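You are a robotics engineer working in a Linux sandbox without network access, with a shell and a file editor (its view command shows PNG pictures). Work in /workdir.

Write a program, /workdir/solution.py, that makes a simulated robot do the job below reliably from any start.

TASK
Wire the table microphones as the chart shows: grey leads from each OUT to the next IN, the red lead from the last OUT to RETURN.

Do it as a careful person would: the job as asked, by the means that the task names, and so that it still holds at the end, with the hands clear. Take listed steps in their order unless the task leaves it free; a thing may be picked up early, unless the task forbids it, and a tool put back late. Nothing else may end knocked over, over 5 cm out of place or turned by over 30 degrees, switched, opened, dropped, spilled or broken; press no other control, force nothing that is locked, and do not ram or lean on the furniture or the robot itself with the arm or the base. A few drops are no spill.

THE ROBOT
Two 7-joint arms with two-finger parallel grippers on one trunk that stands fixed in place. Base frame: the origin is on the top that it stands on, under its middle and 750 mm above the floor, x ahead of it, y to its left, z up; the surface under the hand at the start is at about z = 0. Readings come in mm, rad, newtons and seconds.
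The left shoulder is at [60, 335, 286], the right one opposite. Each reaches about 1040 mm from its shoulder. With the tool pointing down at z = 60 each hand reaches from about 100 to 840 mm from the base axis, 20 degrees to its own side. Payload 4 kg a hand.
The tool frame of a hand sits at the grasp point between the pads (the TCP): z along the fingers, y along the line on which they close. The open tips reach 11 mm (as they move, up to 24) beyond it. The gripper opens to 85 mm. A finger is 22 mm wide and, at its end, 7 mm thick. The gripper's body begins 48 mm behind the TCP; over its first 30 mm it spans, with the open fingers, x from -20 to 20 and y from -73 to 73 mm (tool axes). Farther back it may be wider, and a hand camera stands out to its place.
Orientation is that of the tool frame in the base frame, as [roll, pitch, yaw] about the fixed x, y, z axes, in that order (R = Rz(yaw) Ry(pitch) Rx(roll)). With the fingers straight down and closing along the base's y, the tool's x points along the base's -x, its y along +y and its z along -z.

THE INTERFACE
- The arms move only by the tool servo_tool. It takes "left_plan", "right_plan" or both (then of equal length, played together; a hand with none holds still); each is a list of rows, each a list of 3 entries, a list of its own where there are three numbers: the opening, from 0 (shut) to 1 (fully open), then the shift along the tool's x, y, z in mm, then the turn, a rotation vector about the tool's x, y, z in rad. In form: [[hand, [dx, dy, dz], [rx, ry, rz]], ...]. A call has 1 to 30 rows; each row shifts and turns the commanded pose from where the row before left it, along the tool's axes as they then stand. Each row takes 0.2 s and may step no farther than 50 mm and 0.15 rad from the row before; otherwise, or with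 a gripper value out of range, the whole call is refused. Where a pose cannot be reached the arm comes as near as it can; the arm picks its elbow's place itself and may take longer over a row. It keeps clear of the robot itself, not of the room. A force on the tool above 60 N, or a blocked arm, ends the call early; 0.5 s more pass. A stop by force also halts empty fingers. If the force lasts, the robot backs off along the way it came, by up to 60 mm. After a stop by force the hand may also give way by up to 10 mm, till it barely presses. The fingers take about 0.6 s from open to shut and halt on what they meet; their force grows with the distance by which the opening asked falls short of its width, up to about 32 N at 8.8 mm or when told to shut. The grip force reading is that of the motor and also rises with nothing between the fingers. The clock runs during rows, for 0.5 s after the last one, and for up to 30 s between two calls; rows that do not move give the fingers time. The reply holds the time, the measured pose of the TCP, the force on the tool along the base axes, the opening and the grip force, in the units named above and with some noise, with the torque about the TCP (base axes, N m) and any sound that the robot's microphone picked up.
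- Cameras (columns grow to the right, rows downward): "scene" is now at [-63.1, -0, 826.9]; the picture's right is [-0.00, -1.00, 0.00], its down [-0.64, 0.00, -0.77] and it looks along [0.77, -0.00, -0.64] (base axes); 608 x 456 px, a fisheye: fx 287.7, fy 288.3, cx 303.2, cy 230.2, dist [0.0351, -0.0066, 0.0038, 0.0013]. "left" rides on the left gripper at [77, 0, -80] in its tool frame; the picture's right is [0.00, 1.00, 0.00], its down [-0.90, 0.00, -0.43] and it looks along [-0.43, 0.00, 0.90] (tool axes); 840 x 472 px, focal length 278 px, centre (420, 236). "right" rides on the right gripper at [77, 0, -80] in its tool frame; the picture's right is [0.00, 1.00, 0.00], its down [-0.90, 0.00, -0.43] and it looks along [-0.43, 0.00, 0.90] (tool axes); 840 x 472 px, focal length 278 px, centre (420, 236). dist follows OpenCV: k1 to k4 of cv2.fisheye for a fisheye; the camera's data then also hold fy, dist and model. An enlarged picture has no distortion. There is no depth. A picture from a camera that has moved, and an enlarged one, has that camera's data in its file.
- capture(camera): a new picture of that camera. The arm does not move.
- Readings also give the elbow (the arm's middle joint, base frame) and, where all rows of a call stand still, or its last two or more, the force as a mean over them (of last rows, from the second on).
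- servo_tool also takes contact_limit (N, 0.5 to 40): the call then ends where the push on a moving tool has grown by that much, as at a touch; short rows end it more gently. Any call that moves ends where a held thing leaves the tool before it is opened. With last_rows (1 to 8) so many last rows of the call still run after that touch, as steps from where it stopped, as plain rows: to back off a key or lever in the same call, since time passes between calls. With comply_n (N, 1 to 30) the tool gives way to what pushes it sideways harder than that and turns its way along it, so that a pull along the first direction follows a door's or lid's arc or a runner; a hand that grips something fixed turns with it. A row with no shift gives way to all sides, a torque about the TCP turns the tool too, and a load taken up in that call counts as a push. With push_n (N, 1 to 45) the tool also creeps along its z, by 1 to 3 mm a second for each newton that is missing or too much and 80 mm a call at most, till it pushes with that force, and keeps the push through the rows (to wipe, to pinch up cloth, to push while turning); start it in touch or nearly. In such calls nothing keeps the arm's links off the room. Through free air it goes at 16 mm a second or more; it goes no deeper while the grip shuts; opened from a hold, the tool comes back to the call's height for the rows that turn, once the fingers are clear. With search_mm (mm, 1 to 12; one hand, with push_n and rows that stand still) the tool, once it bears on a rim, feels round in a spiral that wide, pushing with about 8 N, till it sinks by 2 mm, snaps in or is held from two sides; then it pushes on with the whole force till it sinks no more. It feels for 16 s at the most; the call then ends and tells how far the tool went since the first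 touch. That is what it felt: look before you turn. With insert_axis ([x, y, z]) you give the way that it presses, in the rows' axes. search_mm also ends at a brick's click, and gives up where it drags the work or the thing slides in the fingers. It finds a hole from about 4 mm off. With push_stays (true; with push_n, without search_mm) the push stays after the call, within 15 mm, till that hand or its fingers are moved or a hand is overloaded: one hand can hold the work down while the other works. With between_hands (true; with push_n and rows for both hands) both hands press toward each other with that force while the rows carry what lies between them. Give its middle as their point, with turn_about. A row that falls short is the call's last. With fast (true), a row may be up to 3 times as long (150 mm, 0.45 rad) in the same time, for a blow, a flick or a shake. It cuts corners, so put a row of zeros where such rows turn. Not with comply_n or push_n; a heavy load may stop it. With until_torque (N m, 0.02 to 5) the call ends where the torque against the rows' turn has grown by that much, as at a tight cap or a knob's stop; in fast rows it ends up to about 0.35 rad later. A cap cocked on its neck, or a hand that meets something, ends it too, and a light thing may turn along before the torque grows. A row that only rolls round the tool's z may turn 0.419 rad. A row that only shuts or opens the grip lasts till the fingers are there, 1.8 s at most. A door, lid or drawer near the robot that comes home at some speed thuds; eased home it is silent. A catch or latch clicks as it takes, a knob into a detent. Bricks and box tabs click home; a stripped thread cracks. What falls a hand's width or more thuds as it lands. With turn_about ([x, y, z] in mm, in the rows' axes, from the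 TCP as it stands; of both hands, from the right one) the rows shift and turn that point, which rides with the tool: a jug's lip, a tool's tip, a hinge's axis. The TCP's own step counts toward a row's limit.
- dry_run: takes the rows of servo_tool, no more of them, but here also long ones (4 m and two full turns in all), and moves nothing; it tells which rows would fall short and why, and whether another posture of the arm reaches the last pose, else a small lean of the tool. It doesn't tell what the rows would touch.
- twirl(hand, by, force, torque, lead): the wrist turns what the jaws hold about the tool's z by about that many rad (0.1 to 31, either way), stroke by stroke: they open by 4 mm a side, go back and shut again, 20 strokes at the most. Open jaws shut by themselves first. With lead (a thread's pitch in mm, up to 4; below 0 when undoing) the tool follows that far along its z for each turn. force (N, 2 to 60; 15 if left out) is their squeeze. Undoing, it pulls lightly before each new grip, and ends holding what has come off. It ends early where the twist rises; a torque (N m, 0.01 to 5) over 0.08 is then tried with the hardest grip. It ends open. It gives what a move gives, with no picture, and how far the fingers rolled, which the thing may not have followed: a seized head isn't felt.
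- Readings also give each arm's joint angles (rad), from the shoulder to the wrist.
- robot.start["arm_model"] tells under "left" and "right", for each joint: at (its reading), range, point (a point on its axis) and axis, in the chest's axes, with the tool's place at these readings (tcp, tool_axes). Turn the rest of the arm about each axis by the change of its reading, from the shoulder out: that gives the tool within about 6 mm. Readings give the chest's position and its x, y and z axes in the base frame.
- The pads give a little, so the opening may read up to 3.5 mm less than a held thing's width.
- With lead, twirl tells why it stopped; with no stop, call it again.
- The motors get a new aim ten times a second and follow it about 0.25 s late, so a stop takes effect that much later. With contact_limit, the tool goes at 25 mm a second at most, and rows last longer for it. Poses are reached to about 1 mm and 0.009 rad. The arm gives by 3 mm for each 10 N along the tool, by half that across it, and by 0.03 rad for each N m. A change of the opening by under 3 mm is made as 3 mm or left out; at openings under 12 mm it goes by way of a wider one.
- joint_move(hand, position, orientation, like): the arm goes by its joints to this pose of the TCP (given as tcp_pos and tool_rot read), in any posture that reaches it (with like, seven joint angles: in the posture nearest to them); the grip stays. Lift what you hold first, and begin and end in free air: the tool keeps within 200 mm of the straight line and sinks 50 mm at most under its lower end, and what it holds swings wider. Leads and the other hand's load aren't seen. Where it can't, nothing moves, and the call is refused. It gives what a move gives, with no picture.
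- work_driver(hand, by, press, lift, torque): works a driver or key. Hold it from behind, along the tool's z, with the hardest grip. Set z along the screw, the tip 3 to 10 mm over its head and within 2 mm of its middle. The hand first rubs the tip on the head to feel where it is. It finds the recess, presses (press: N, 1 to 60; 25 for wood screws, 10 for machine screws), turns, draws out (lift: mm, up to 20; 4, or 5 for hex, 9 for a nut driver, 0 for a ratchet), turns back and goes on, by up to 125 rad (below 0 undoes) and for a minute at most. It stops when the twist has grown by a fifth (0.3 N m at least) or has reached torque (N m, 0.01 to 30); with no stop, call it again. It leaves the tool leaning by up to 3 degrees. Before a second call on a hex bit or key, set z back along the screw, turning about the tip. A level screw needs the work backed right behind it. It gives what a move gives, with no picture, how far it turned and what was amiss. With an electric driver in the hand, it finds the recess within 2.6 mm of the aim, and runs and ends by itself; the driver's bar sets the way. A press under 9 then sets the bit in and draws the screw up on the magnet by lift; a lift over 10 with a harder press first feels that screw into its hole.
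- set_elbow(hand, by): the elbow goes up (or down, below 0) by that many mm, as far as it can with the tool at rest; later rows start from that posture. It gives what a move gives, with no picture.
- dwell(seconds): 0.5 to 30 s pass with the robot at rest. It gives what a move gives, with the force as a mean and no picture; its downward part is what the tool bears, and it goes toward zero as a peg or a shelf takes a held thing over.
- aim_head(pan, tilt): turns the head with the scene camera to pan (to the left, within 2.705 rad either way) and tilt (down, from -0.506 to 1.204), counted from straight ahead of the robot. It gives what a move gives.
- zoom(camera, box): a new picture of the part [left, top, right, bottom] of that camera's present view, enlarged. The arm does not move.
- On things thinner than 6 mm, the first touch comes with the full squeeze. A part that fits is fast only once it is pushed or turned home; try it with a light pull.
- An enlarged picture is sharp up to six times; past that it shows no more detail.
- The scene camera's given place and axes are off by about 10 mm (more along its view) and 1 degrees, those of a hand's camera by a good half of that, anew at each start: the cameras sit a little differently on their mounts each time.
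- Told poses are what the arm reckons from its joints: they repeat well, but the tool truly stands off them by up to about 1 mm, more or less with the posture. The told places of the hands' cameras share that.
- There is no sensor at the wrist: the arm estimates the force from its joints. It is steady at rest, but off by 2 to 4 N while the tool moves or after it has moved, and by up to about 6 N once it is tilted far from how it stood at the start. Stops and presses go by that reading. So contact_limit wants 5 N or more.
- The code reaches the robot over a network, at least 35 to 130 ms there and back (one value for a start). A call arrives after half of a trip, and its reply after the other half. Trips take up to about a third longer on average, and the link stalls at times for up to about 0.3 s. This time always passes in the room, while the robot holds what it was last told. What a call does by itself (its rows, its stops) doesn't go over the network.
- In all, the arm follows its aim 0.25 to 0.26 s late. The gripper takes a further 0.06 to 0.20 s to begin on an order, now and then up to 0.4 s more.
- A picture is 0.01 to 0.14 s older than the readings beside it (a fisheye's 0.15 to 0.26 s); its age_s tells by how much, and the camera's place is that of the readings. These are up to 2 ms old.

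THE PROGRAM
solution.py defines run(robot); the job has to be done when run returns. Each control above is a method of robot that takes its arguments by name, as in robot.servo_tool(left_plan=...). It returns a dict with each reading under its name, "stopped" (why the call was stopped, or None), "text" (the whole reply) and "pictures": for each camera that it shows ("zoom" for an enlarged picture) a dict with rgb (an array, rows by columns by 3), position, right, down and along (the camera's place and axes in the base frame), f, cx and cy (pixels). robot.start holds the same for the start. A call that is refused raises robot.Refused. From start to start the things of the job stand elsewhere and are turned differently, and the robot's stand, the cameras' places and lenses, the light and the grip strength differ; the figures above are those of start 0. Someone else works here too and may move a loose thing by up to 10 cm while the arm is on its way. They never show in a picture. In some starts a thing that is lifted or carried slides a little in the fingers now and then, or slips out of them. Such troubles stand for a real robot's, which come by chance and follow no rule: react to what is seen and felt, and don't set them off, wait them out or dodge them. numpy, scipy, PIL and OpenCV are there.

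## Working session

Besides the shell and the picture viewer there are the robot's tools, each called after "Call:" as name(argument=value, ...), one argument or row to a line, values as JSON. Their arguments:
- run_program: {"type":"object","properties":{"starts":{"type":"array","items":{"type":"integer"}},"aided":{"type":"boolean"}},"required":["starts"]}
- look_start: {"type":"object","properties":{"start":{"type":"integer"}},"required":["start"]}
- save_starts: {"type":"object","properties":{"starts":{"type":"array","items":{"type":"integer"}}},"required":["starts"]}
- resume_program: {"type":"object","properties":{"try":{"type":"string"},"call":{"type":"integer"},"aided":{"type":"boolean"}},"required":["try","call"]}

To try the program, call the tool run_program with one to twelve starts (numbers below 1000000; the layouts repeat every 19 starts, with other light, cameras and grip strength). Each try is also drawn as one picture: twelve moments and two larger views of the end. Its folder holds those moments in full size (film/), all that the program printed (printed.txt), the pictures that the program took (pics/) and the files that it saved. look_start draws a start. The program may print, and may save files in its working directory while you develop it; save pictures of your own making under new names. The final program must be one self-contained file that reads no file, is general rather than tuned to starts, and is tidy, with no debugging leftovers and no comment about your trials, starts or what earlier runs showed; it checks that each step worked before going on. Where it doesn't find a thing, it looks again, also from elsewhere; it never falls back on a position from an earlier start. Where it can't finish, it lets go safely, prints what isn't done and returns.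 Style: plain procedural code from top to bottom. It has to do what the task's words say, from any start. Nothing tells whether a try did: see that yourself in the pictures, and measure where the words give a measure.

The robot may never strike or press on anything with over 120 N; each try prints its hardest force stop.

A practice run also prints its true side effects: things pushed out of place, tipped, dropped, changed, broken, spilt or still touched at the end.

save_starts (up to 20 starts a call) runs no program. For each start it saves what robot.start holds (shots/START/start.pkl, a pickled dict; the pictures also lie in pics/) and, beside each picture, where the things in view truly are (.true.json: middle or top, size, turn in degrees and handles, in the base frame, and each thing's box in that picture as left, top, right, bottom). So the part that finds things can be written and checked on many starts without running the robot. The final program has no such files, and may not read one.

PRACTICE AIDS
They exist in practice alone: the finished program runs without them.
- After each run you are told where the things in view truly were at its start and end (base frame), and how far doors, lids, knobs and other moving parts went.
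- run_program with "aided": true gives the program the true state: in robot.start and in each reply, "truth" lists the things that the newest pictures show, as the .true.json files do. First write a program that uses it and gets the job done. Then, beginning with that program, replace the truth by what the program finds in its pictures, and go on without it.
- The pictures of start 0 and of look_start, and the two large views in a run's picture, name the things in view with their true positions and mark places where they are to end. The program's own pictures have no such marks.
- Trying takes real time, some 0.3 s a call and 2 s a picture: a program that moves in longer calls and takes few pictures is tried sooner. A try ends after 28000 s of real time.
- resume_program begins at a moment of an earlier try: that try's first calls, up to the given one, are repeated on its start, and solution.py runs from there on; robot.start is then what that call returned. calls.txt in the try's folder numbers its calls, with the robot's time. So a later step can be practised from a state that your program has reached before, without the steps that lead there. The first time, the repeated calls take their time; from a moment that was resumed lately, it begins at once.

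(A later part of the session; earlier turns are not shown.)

Call:
run_program(
  starts=[418,419,425,426,428,430,432,420,429,433,434,435],
)

```text
start 418: the program ran to its end; ended at 412 s after 272 calls; force stops 0; side effects: none; picture: runs/062_start418/film.png
truly, at the start (base frame, mm): short grey lead middle [541.0, 98.0, 3.0]; grey plug middle [591.0, 24.0, 7.0], turned -176.0 degrees; grey plug middle [501.0, 18.0, 7.0], turned -176.0 degrees; short grey lead middle [387.0, 139.0, 3.0]; grey plug middle [466.0, 96.0, 7.0], turned -149.0 degrees; grey plug middle [389.0, 49.0, 7.0], turned -149.0 degrees; short grey lead middle [200.0, 137.0, 3.0]; grey plug middle [243.0, 61.0, 7.0], turned -178.0 degrees; grey plug middle [153.0, 58.0, 7.0], turned -178.0 degrees; long red lead middle [459.0, 207.0, 2.0]; red plug middle [754.0, 43.0, 7.0], turned 172.0 degrees; red plug middle [130.0, 131.0, 7.0], turned 172.0 degrees; wiring chart middle [376.0, -333.0, 133.0], turned 179.0 degrees; yellow table microphone middle [467.0, -134.0, 126.0], turned 172.0 degrees; green table microphone middle [296.0, -133.0, 126.0], turned 179.0 degrees; control unit middle [671.0, -149.0, 39.0], turned -170.0 degrees
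truly, at the end (base frame, mm): short grey lead middle [571.0, 13.0, 20.0]; grey plug middle [619.0, -81.0, 30.0], turned -170.0 degrees; grey plug middle [512.0, -45.0, 30.0], turned 173.0 degrees; short grey lead middle [393.0, 38.0, 21.0]; grey plug middle [447.0, -37.0, 30.0], turned 173.0 degrees; grey plug middle [331.0, -39.0, 30.0], turned 179.0 degrees; short grey lead middle [233.0, 39.0, 21.0]; grey plug middle [265.0, -38.0, 30.0], turned 179.0 degrees; grey plug middle [182.0, -37.0, 30.0], turned 173.0 degrees; long red lead middle [427.0, 110.0, 7.0]; red plug middle [698.0, -67.0, 30.0], turned -170.0 degrees; red plug middle [117.0, -29.0, 30.0], turned 173.0 degrees; wiring chart middle [376.0, -333.0, 133.0], turned 179.0 degrees; yellow table microphone middle [467.0, -134.0, 126.0], turned 173.0 degrees
All eight plugs are in.

start 419: the program ran to its end; ended at 394 s after 244 calls; force stops 0; side effects: none; picture: runs/062_start419/film.png
truly, at the start (base frame, mm): short grey lead middle [585.0, 112.0, 3.0]; grey plug middle [607.0, 26.0, 7.0], turned 164.0 degrees; grey plug middle [520.0, 50.0, 7.0], turned 164.0 degrees; short grey lead middle [409.0, 91.0, 3.0]; grey plug middle [451.0, 12.0, 7.0], turned 178.0 degrees; grey plug middle [361.0, 15.0, 7.0], turned 178.0 degrees; short grey lead middle [173.0, 113.0, 3.0]; grey plug middle [242.0, 56.0, 7.0], turned -159.0 degrees; grey plug middle [158.0, 25.0, 7.0], turned -159.0 degrees; long red lead middle [442.0, 249.0, 2.0]; red plug middle [138.0, 102.0, 7.0], turned -175.0 degrees; yellow table microphone middle [480.0, -149.0, 126.0], turned -179.0 degrees; wiring chart middle [397.0, -339.0, 133.0], turned -180.0 degrees; green table microphone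 middle [307.0, -144.0, 126.0], turned -179.0 degrees; control unit middle [678.0, -145.0, 39.0], turned -165.0 degrees; blue table microphone middle [140.0, -147.0, 126.0], turned 174.0 degrees
truly, at the end (base frame, mm): short grey lead middle [562.0, 8.0, 20.0]; grey plug middle [620.0, -81.0, 30.0], turned -165.0 degrees; grey plug middle [512.0, -55.0, 30.0], turned -179.0 degrees; short grey lead middle [392.0, 24.0, 21.0]; grey plug middle [446.0, -56.0, 30.0], turned -179.0 degrees; grey plug middle [337.0, -48.0, 30.0], turned -179.0 degrees; short grey lead middle [228.0, 23.0, 20.0]; grey plug middle [271.0, -50.0, 30.0], turned -179.0 degrees; grey plug middle [181.0, -57.0, 30.0], turned 175.0 degrees; long red lead middle [412.0, 109.0, 8.0]; red plug middle [697.0, -60.0, 30.0], turned -165.0 degrees; red plug middle [115.0, -50.0, 30.0], turned 174.0 degrees; wiring chart middle [397.0, -339.0, 133.0], turned -180.0 degrees; yellow table microphone middle [480.0, -149.0, 126.0], turned -179.0 degrees; green table microphone middle [307.0, -144.0, 126.0], turned -178.0 degrees
All eight plugs are in.

start 425: the program ran to its end; ended at 475 s after 307 calls; force stops 0; side effects: none; picture: runs/062_start425/film.png
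truly, at the start (base frame, mm): short grey lead middle [625.0, 68.0, 3.0]; grey plug middle [671.0, -9.0, 7.0], turned -179.0 degrees; grey plug middle [581.0, -10.0, 7.0], turned -179.0 degrees; short grey lead middle [415.0, 69.0, 3.0]; grey plug middle [451.0, -12.0, 7.0], turned 174.0 degrees; grey plug middle [362.0, -3.0, 7.0], turned 174.0 degrees; short grey lead middle [266.0, 154.0, 3.0]; grey plug middle [313.0, 78.0, 7.0], turned -178.0 degrees; grey plug middle [223.0, 75.0, 7.0], turned -178.0 degrees; long red lead middle [457.0, 254.0, 2.0]; red plug middle [751.0, 87.0, 7.0], turned 171.0 degrees; red plug middle [128.0, 181.0, 7.0], turned 171.0 degrees; green table microphone middle [314.0, -140.0, 126.0], turned -176.0 degrees; yellow table microphone middle [475.0, -138.0, 126.0], turned 180.0 degrees; wiring chart middle [408.0, -333.0, 133.0], turned 179.0 degrees; blue table microphone middle [142.0, -144.0, 126.0], turned -173.0 degrees
truly, at the end (base frame, mm): short grey lead middle [559.0, 35.0, 20.0]; grey plug middle [610.0, -40.0, 30.0], turned 179.0 degrees; grey plug middle [508.0, -43.0, 30.0], turned -180.0 degrees; short grey lead middle [389.0, 33.0, 20.0]; grey plug middle [442.0, -43.0, 30.0], turned -180.0 degrees; grey plug middle [340.0, -43.0, 30.0], turned -176.0 degrees; short grey lead middle [224.0, 21.0, 20.0]; grey plug middle [274.0, -49.0, 30.0], turned -175.0 degrees; grey plug middle [179.0, -64.0, 30.0], turned 177.0 degrees; long red lead middle [415.0, 107.0, 7.0]; red plug middle [690.0, -42.0, 30.0], turned 179.0 degrees; red plug middle [113.0, -60.0, 30.0], turned 177.0 degrees; wiring chart middle [408.0, -333.0, 133.0], turned 179.0 degrees; yellow table microphone middle [475.0, -138.0, 126.0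], turned -180.0 degrees; green table microphone middle [315.0, -140.0, 126.0], turned -176.0 degrees
All eight plugs are in.

start 426: the program ran to its end; ended at 449 s after 273 calls; force stops 0; side effects: none; picture: runs/062_start426/film.png
truly, at the start (base frame, mm): short grey lead middle [598.0, 90.0, 3.0]; grey plug middle [663.0, 28.0, 7.0], turned -164.0 degrees; grey plug middle [576.0, 4.0, 7.0], turned -164.0 degrees; short grey lead middle [374.0, 91.0, 3.0]; grey plug middle [448.0, 41.0, 7.0], turned -154.0 degrees; grey plug middle [367.0, 2.0, 7.0], turned -154.0 degrees; short grey lead middle [225.0, 84.0, 3.0]; grey plug middle [286.0, 18.0, 7.0], turned -167.0 degrees; grey plug middle [198.0, -2.0, 7.0], turned -167.0 degrees; long red lead middle [408.0, 187.0, 2.0]; red plug middle [738.0, 116.0, 7.0], turned -171.0 degrees; red plug middle [116.0, 19.0, 7.0], turned -171.0 degrees; yellow table microphone middle [475.0, -128.0, 126.0], turned 177.0 degrees; wiring chart middle [400.0, -335.0, 133.0], turned 180.0 degrees; green table microphone middle [303.0, -138.0, 126.0], turned 180.0 degrees; control unit middle [664.0, -138.0, 39.0], turned 174.0 degrees
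truly, at the end (base frame, mm): short grey lead middle [581.0, 29.0, 21.0]; grey plug middle [633.0, -57.0, 30.0], turned 174.0 degrees; grey plug middle [513.0, -36.0, 30.0], turned 177.0 degrees; short grey lead middle [390.0, 38.0, 19.0]; grey plug middle [447.0, -33.0, 30.0], turned 178.0 degrees; grey plug middle [335.0, -44.0, 30.0], turned -179.0 degrees; short grey lead middle [230.0, 27.0, 19.0]; grey plug middle [269.0, -45.0, 30.0], turned -180.0 degrees; grey plug middle [187.0, -55.0, 30.0], turned 174.0 degrees; long red lead middle [423.0, 98.0, 7.0]; red plug middle [713.0, -66.0, 30.0], turned 174.0 degrees; red plug middle [121.0, -47.0, 30.0], turned 174.0 degrees; wiring chart middle [400.0, -335.0, 133.0], turned 180.0 degrees; yellow table microphone middle [476.0, -129.0, 126.0], turned 177.0 degrees; green table microphone middle [304.0, -139.0, 126.0], turned -179.0 degrees
All eight plugs are in.

start 428: the program ran to its end; ended at 475 s after 328 calls; force stops 0; side effects: none; picture: runs/062_start428/film.png
truly, at the start (base frame, mm): short grey lead middle [529.0, 96.0, 5.0]; grey plug middle [593.0, 34.0, 7.0], turned -157.0 degrees; grey plug middle [510.0, -1.0, 7.0], turned -157.0 degrees; short grey lead middle [440.0, 173.0, 3.0]; grey plug middle [474.0, 91.0, 7.0], turned 172.0 degrees; grey plug middle [385.0, 102.0, 7.0], turned 172.0 degrees; short grey lead middle [278.0, 162.0, 4.0]; grey plug middle [295.0, 74.0, 7.0], turned 161.0 degrees; grey plug middle [210.0, 104.0, 7.0], turned 162.0 degrees; long red lead middle [479.0, 99.0, 2.0]; red plug middle [787.0, -39.0, 7.0], turned 177.0 degrees; red plug middle [158.0, -5.0, 7.0], turned 177.0 degrees; green table microphone middle [303.0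, -138.0, 126.0], turned 180.0 degrees; yellow table microphone middle [470.0, -141.0, 126.0], turned 172.0 degrees; wiring chart middle [405.0, -334.0, 133.0], turned -179.0 degrees; blue table microphone middle [136.0, -136.0, 126.0], turned -176.0 degrees
truly, at the end (base frame, mm): short grey lead middle [586.0, 30.0, 21.0]; grey plug middle [630.0, -50.0, 30.0], turned 179.0 degrees; grey plug middle [516.0, -52.0, 30.0], turned 172.0 degrees; short grey lead middle [400.0, 33.0, 21.0]; grey plug middle [450.0, -43.0, 30.0], turned 172.0 degrees; grey plug middle [336.0, -43.0, 30.0], turned 180.0 degrees; short grey lead middle [224.0, 24.0, 20.0]; grey plug middle [269.0, -44.0, 30.0], turned -179.0 degrees; grey plug middle [177.0, -62.0, 30.0], turned 173.0 degrees; long red lead middle [435.0, 78.0, 7.0]; red plug middle [710.0, -51.0, 30.0], turned 179.0 degrees; red plug middle [112.0, -54.0, 29.0], turned 172.0 degrees; wiring chart middle [405.0, -334.0, 133.0], turned -179.0 degrees; yellow table microphone middle [471.0, -141.0, 126.0], turned 172.0 degrees; green table microphone middle [303.0, -138.0, 126.0], turned -179.0 degrees
All eight plugs are in.

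start 430: the program ran to its end; ended at 405 s after 247 calls; force stops 0; side effects: none; picture: runs/062_start430/film.png
truly, at the start (base frame, mm): short grey lead middle [595.0, 99.0, 3.0]; grey plug middle [664.0, 42.0, 7.0], turned -160.0 degrees; grey plug middle [579.0, 11.0, 7.0], turned -160.0 degrees; short grey lead middle [457.0, 111.0, 3.0]; grey plug middle [470.0, 22.0, 7.0], turned 158.0 degrees; grey plug middle [387.0, 56.0, 7.0], turned 158.0 degrees; short grey lead middle [290.0, 97.0, 3.0]; grey plug middle [328.0, 16.0, 7.0], turned 175.0 degrees; grey plug middle [238.0, 24.0, 7.0], turned 175.0 degrees; long red lead middle [433.0, 203.0, 2.0]; red plug middle [751.0, 91.0, 7.0], turned -178.0 degrees; red plug middle [122.0, 73.0, 7.0], turned -178.0 degrees; yellow table microphone middle [479.0, -141.0, 126.0], turned 178.0 degrees; wiring chart middle [370.0, -339.0, 133.0], turned 179.0 degrees; green table microphone middle [316.0, -141.0, 126.0], turned -174.0 degrees; control unit middle [661.0, -133.0, 39.0], turned -166.0 degrees
truly, at the end (base frame, mm): short grey lead middle [558.0, 19.0, 20.0]; grey plug middle [605.0, -68.0, 30.0], turned -166.0 degrees; grey plug middle [516.0, -48.0, 30.0], turned 178.0 degrees; short grey lead middle [392.0, 31.0, 21.0]; grey plug middle [450.0, -45.0, 30.0], turned 178.0 degrees; grey plug middle [338.0, -45.0, 30.0], turned -173.0 degrees; short grey lead middle [227.0, 24.0, 20.0]; grey plug middle [273.0, -53.0, 30.0], turned -174.0 degrees; grey plug middle [183.0, -53.0, 30.0], turned 177.0 degrees; long red lead middle [412.0, 114.0, 7.0]; red plug middle [683.0, -49.0, 30.0], turned -166.0 degrees; red plug middle [117.0, -50.0, 30.0], turned 177.0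 degrees; wiring chart middle [370.0, -339.0, 133.0], turned 179.0 degrees; yellow table microphone middle [479.0, -141.0, 126.0], turned 178.0 degrees; green table microphone middle [317.0, -142.0, 126.0], turned -173.0 degrees
All eight plugs are in.

start 432: the program ran to its end; ended at 419 s after 265 calls; force stops 0; side effects: none; picture: runs/062_start432/film.png
truly, at the start (base frame, mm): short grey lead middle [552.0, 80.0, 3.0]; grey plug middle [591.0, -1.0, 7.0], turned 175.0 degrees; grey plug middle [501.0, 7.0, 7.0], turned 175.0 degrees; short grey lead middle [399.0, 146.0, 3.0]; grey plug middle [448.0, 71.0, 7.0], turned -177.0 degrees; grey plug middle [358.0, 67.0, 7.0], turned -177.0 degrees; short grey lead middle [207.0, 98.0, 3.0]; grey plug middle [245.0, 20.0, 7.0], turned 179.0 degrees; grey plug middle [155.0, 22.0, 7.0], turned 179.0 degrees; long red lead middle [448.0, 248.0, 2.0]; red plug middle [768.0, 138.0, 7.0], turned -178.0 degrees; red plug middle [138.0, 114.0, 7.0], turned -178.0 degrees; green table microphone middle [298.0, -130.0, 126.0], turned 177.0 degrees; yellow table microphone middle [474.0, -139.0, 126.0], turned 179.0 degrees; wiring chart middle [400.0, -335.0, 133.0], turned 180.0 degrees; blue table microphone middle [132.0, -141.0, 126.0], turned 173.0 degrees
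truly, at the end (base frame, mm): short grey lead middle [566.0, 30.0, 21.0]; grey plug middle [629.0, -48.0, 30.0], turned -173.0 degrees; grey plug middle [509.0, -45.0, 30.0], turned 179.0 degrees; short grey lead middle [392.0, 36.0, 21.0]; grey plug middle [442.0, -44.0, 30.0], turned 179.0 degrees; grey plug middle [336.0, -37.0, 30.0], turned 177.0 degrees; short grey lead middle [230.0, 34.0, 20.0]; grey plug middle [270.0, -34.0, 30.0], turned 177.0 degrees; grey plug middle [176.0, -51.0, 30.0], turned 173.0 degrees; long red lead middle [418.0, 116.0, 7.0]; red plug middle [708.0, -38.0, 30.0], turned -173.0 degrees; red plug middle [110.0, -43.0, 30.0], turned 173.0 degrees; wiring chart middle [400.0, -335.0, 133.0], turned 180.0 degrees; yellow table microphone middle [474.0, -139.0, 126.0], turned 179.0 degrees; green table microphone middle [298.0, -130.0, 126.0], turned 177.0 degrees
All eight plugs are in.

start 420: the program ran to its end; ended at 595 s after 340 calls; force stops 0; side effects: none; picture: runs/062_start420/film.png
truly, at the start (base frame, mm): short grey lead middle [227.0, 162.0, 3.0]; grey plug middle [278.0, 235.0, 7.0], turned -65.0 degrees; grey plug middle [316.0, 153.0, 7.0], turned -65.0 degrees; short grey lead middle [233.0, 18.0, 3.0]; grey plug middle [314.0, 56.0, 7.0], turned -95.0 degrees; grey plug middle [306.0, -34.0, 7.0], turned -95.0 degrees; short grey lead middle [173.0, -191.0, 3.0]; grey plug middle [254.0, -155.0, 7.0], turned -97.0 degrees; grey plug middle [244.0, -245.0, 7.0], turned -96.0 degrees; long red lead middle [328.0, -108.0, 4.0]; red plug middle [359.0, 211.0, 7.0], turned -85.0 degrees; red plug middle [418.0, -417.0, 7.0], turned -85.0 degrees; control unit middle [488.0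, 225.0, 39.0], turned -80.0 degrees; blue table microphone middle [488.0, -322.0, 126.0], turned -89.0 degrees; green table microphone middle [488.0, -147.0, 126.0], turned -90.0 degrees; black knob middle [410.0, 375.0, 13.0], turned 90.0 degrees
truly, at the end (base frame, mm): short grey lead middle [327.0, 124.0, 20.0]; grey plug middle [420.0, 173.0, 30.0], turned -80.0 degrees; grey plug middle [386.0, 65.0, 30.0], turned -95.0 degrees; short grey lead middle [311.0, -58.0, 20.0]; grey plug middle [381.0, 0.0, 30.0], turned -95.0 degrees; grey plug middle [394.0, -115.0, 30.0], turned -89.0 degrees; short grey lead middle [318.0, -237.0, 20.0]; grey plug middle [395.0, -181.0, 30.0], turned -89.0 degrees; grey plug middle [394.0, -291.0, 30.0], turned -89.0 degrees; long red lead middle [326.0, -78.0, 11.0]; red plug middle [406.0, 252.0, 30.0], turned -80.0 degrees; red plug middle [395.0, -357.0, 30.0], turned -89.0 degrees; blue table microphone middle [488.0, -322.0, 126.0], turned -89.0 degrees; control unit middle [488.0, 226.0, 39.0], turned -80.0 degrees; green table microphone middle [489.0, -147.0, 126.0], turned -89.0 degrees; grooved post middle [430.0, 515.0, 114.0], turned 90.0 degrees
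MIC 3 IN - the holding hand did not meet the top of the box
MIC 1 OUT - another lead lies over the plug
All eight plugs are in.

start 429: the program ran to its end; ended at 495 s after 302 calls; force stops 0; side effects: none; picture: runs/062_start429/film.png
truly, at the start (base frame, mm): short grey lead middle [217.0, 106.0, 4.0]; grey plug middle [279.0, 166.0, 7.0], turned -82.0 degrees; grey plug middle [309.0, 57.0, 7.0], turned -97.0 degrees; short grey lead middle [247.0, -37.0, 5.0]; grey plug middle [324.0, 10.0, 7.0], turned -88.0 degrees; grey plug middle [325.0, -84.0, 7.0], turned -91.0 degrees; short grey lead middle [237.0, -161.0, 6.0]; grey plug middle [324.0, -132.0, 7.0], turned -99.0 degrees; grey plug middle [303.0, -218.0, 7.0], turned -99.0 degrees; long red lead middle [265.0, 30.0, 2.0]; red plug middle [416.0, 333.0, 7.0], turned -95.0 degrees; red plug middle [363.0, -295.0, 7.0], turned -95.0 degrees; green table microphone middle [483.0, -122.0, 126.0], turned -94.0 degrees; control unit middle [462.0, 221.0, 39.0], turned -90.0 degrees; blue table microphone middle [492.0, -297.0, 126.0], turned -93.0 degrees; yellow table microphone middle [496.0, 31.0, 126.0], turned -90.0 degrees
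truly, at the end (base frame, mm): short grey lead middle [318.0, 120.0, 21.0]; grey plug middle [386.0, 181.0, 30.0], turned -89.0 degrees; grey plug middle [402.0, 64.0, 30.0], turned -91.0 degrees; short grey lead middle [320.0, -37.0, 20.0]; grey plug middle [402.0, -2.0, 30.0], turned -90.0 degrees; grey plug middle [392.0, -82.0, 30.0], turned -94.0 degrees; short grey lead middle [317.0, -202.0, 21.0]; grey plug middle [387.0, -148.0, 30.0], turned -94.0 degrees; grey plug middle [400.0, -259.0, 30.0], turned -93.0 degrees; long red lead middle [269.0, -13.0, 7.0]; red plug middle [385.0, 261.0, 30.0], turned -90.0 degrees; red plug middle [396.0, -325.0, 30.0], turned -93.0 degrees; blue table microphone middle [492.0, -297.0, 126.0], turned -93.0 degrees; control unit middle [462.0, 221.0, 39.0], turned -90.0 degrees; grooved post middle [430.0, 515.0, 114.0], turned 90.0 degrees; green table microphone middle [483.0, -122.0, 126.0], turned -94.0 degrees
All eight plugs are in.

start 433: the program ran to its end; ended at 534 s after 296 calls; force stops 0; side effects: none; picture: runs/062_start433/film.png
truly, at the start (base frame, mm): short grey lead middle [272.0, 95.0, 3.0]; grey plug middle [346.0, 126.0, 7.0], turned -86.0 degrees; grey plug middle [353.0, 37.0, 7.0], turned -88.0 degrees; short grey lead middle [188.0, 2.0, 3.0]; grey plug middle [274.0, 31.0, 7.0], turned -102.0 degrees; grey plug middle [252.0, -61.0, 7.0], turned -104.0 degrees; short grey lead middle [232.0, -207.0, 5.0]; grey plug middle [305.0, -178.0, 7.0], turned -103.0 degrees; grey plug middle [311.0, -255.0, 7.0], turned -94.0 degrees; long red lead middle [234.0, -93.0, 3.0]; red plug middle [346.0, 224.0, 7.0], turned -88.0 degrees; red plug middle [360.0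, -406.0, 7.0], turned -91.0 degrees; control unit middle [471.0, 204.0, 39.0], turned -99.0 degrees; green table microphone middle [478.0, -146.0, 126.0], turned -96.0 degrees; blue table microphone middle [485.0, -311.0, 126.0], turned -85.0 degrees; yellow table microphone middle [493.0, 31.0, 126.0], turned -91.0 degrees
truly, at the end (base frame, mm): short grey lead middle [320.0, 142.0, 20.0]; grey plug middle [389.0, 177.0, 30.0], turned -99.0 degrees; grey plug middle [399.0, 66.0, 30.0], turned -92.0 degrees; short grey lead middle [318.0, -47.0, 16.0]; grey plug middle [398.0, 0.0, 30.0], turned -91.0 degrees; grey plug middle [389.0, -108.0, 30.0], turned -93.0 degrees; short grey lead middle [314.0, -230.0, 20.0]; grey plug middle [385.0, -174.0, 30.0], turned -93.0 degrees; grey plug middle [395.0, -284.0, 30.0], turned -89.0 degrees; long red lead middle [286.0, -65.0, 8.0]; red plug middle [402.0, 256.0, 30.0], turned -99.0 degrees; red plug middle [396.0, -349.0, 30.0], turned -90.0 degrees; blue table microphone middle [490.0, -316.0, 126.0], turned -90.0 degrees; control unit middle [471.0, 204.0, 39.0], turned -99.0 degrees; grooved post middle [430.0, 515.0, 114.0], turned 90.0 degrees; green table microphone middle [481.0, -145.0, 126.0], turned -93.0 degrees
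All eight plugs are in.

start 434: the program ran to its end; ended at 507 s after 347 calls; force stops 0; side effects: none; picture: runs/062_start434/film.png
truly, at the start (base frame, mm): short grey lead middle [571.0, 117.0, 3.0]; grey plug middle [633.0, 52.0, 7.0], turned -166.0 degrees; grey plug middle [545.0, 31.0, 7.0], turned -166.0 degrees; short grey lead middle [380.0, 91.0, 4.0]; grey plug middle [460.0, 62.0, 7.0], turned -141.0 degrees; grey plug middle [399.0, 0.0, 7.0], turned -141.0 degrees; short grey lead middle [306.0, 63.0, 4.0]; grey plug middle [337.0, -16.0, 7.0], turned 169.0 degrees; grey plug middle [248.0, -11.0, 7.0], turned 170.0 degrees; long red lead middle [523.0, 205.0, 2.0]; red plug middle [805.0, 18.0, 7.0], turned 168.0 degrees; red plug middle [190.0, 154.0, 7.0], turned 168.0 degrees; yellow table microphone middle [469.0, -132.0, 126.0], turned 172.0 degrees; wiring chart middle [405.0, -337.0, 133.0], turned -179.0 degrees; green table microphone middle [303.0, -138.0, 126.0], turned 180.0 degrees; control unit middle [664.0, -110.0, 39.0], turned -177.0 degrees
truly, at the end (base frame, mm): short grey lead middle [569.0, 37.0, 21.0]; grey plug middle [620.0, -36.0, 30.0], turned -177.0 degrees; grey plug middle [515.0, -44.0, 30.0], turned 172.0 degrees; short grey lead middle [395.0, 37.0, 21.0]; grey plug middle [449.0, -34.0, 30.0], turned 172.0 degrees; grey plug middle [336.0, -43.0, 30.0], turned -179.0 degrees; short grey lead middle [220.0, 16.0, 20.0]; grey plug middle [270.0, -44.0, 30.0], turned -179.0 degrees; grey plug middle [167.0, -78.0, 30.0], turned 166.0 degrees; long red lead middle [427.0, 90.0, 7.0]; red plug middle [103.0, -62.0, 30.0], turned 165.0 degrees; wiring chart middle [405.0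, -337.0, 133.0], turned -179.0 degrees; yellow table microphone middle [469.0, -132.0, 126.0], turned 172.0 degrees; green table microphone middle [303.0, -138.0, 126.0], turned -180.0 degrees
All eight plugs are in.

start 435: the program ran to its end; ended at 512 s after 316 calls; force stops 0; side effects: none; picture: runs/062_start435/film.png
truly, at the start (base frame, mm): short grey lead middle [257.0, 156.0, 3.0]; grey plug middle [340.0, 188.0, 7.0], turned -99.0 degrees; grey plug middle [326.0, 99.0, 7.0], turned -99.0 degrees; short grey lead middle [244.0, -58.0, 3.0]; grey plug middle [297.0, 15.0, 7.0], turned -66.0 degrees; grey plug middle [333.0, -68.0, 7.0], turned -66.0 degrees; short grey lead middle [199.0, -204.0, 3.0]; grey plug middle [264.0, -142.0, 7.0], turned -77.0 degrees; grey plug middle [284.0, -230.0, 7.0], turned -77.0 degrees; long red lead middle [181.0, -66.0, 2.0]; red plug middle [317.0, 243.0, 7.0], turned -93.0 degrees; red plug middle [288.0, -386.0, 7.0], turned -93.0 degrees; green table microphone middle [488.0, -147.0, 126.0], turned -90.0 degrees; control unit middle [455.0, 223.0, 39.0], turned -88.0 degrees; blue table microphone middle [473.0, -297.0, 126.0], turned -87.0 degrees; yellow table microphone middle [484.0, 22.0, 126.0], turned -92.0 degrees
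truly, at the end (base frame, mm): short grey lead middle [310.0, 117.0, 21.0]; grey plug middle [380.0, 180.0, 30.0], turned -88.0 degrees; grey plug middle [391.0, 58.0, 30.0], turned -92.0 degrees; short grey lead middle [315.0, -61.0, 21.0]; grey plug middle [389.0, -8.0, 30.0], turned -91.0 degrees; grey plug middle [394.0, -115.0, 30.0], turned -90.0 degrees; short grey lead middle [312.0, -226.0, 19.0]; grey plug middle [394.0, -180.0, 30.0], turned -90.0 degrees; grey plug middle [383.0, -271.0, 30.0], turned -87.0 degrees; long red lead middle [230.0, -51.0, 7.0]; red plug middle [377.0, 260.0, 30.0], turned -88.0 degrees; red plug middle [386.0, -336.0, 30.0], turned -88.0 degrees; blue table microphone middle [479.0, -299.0, 126.0], turned -87.0 degrees; control unit middle [455.0, 223.0, 39.0], turned -88.0 degrees; green table microphone middle [488.0, -147.0, 126.0], turned -90.0 degrees; grooved post middle [430.0, 515.0, 114.0], turned 90.0 degrees
All eight plugs are in.
```

```bash
cd /workdir && cmp solution.py runs/062_start434/solution.py && cmp solution.py runs/061_start415/solution.py && echo same; cat runs/06[12]_*/printed.txt | sort | uniq -c | sort -rn | head; f=$(ls runs/062_start434/pics/*zoom.png | tail -2 | head -1); cp $f /tmp/last434.png; echo $f
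```

```text
same
     24 All eight plugs are in.
      2 MIC 3 IN - the holding hand did not meet the top of the box
      1 MIC 3 OUT - the fingers met something on the way down
      1 MIC 1 OUT - another lead lies over the plug
runs/062_start434/pics/386_zoom.png
```

View /tmp/last434.png

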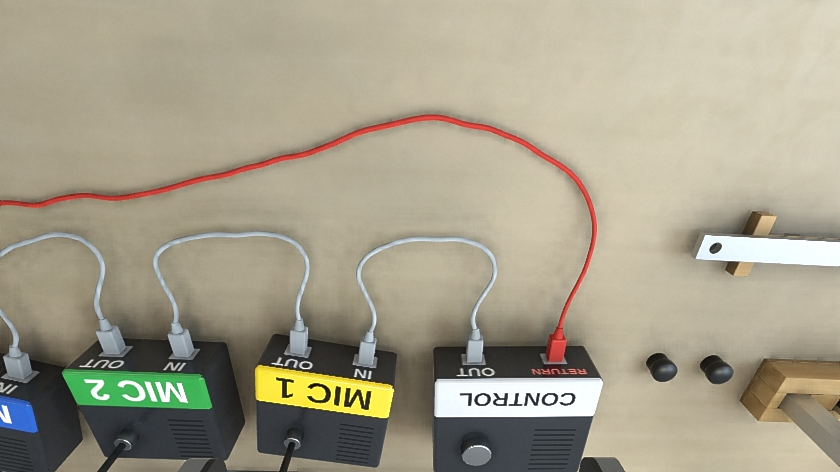

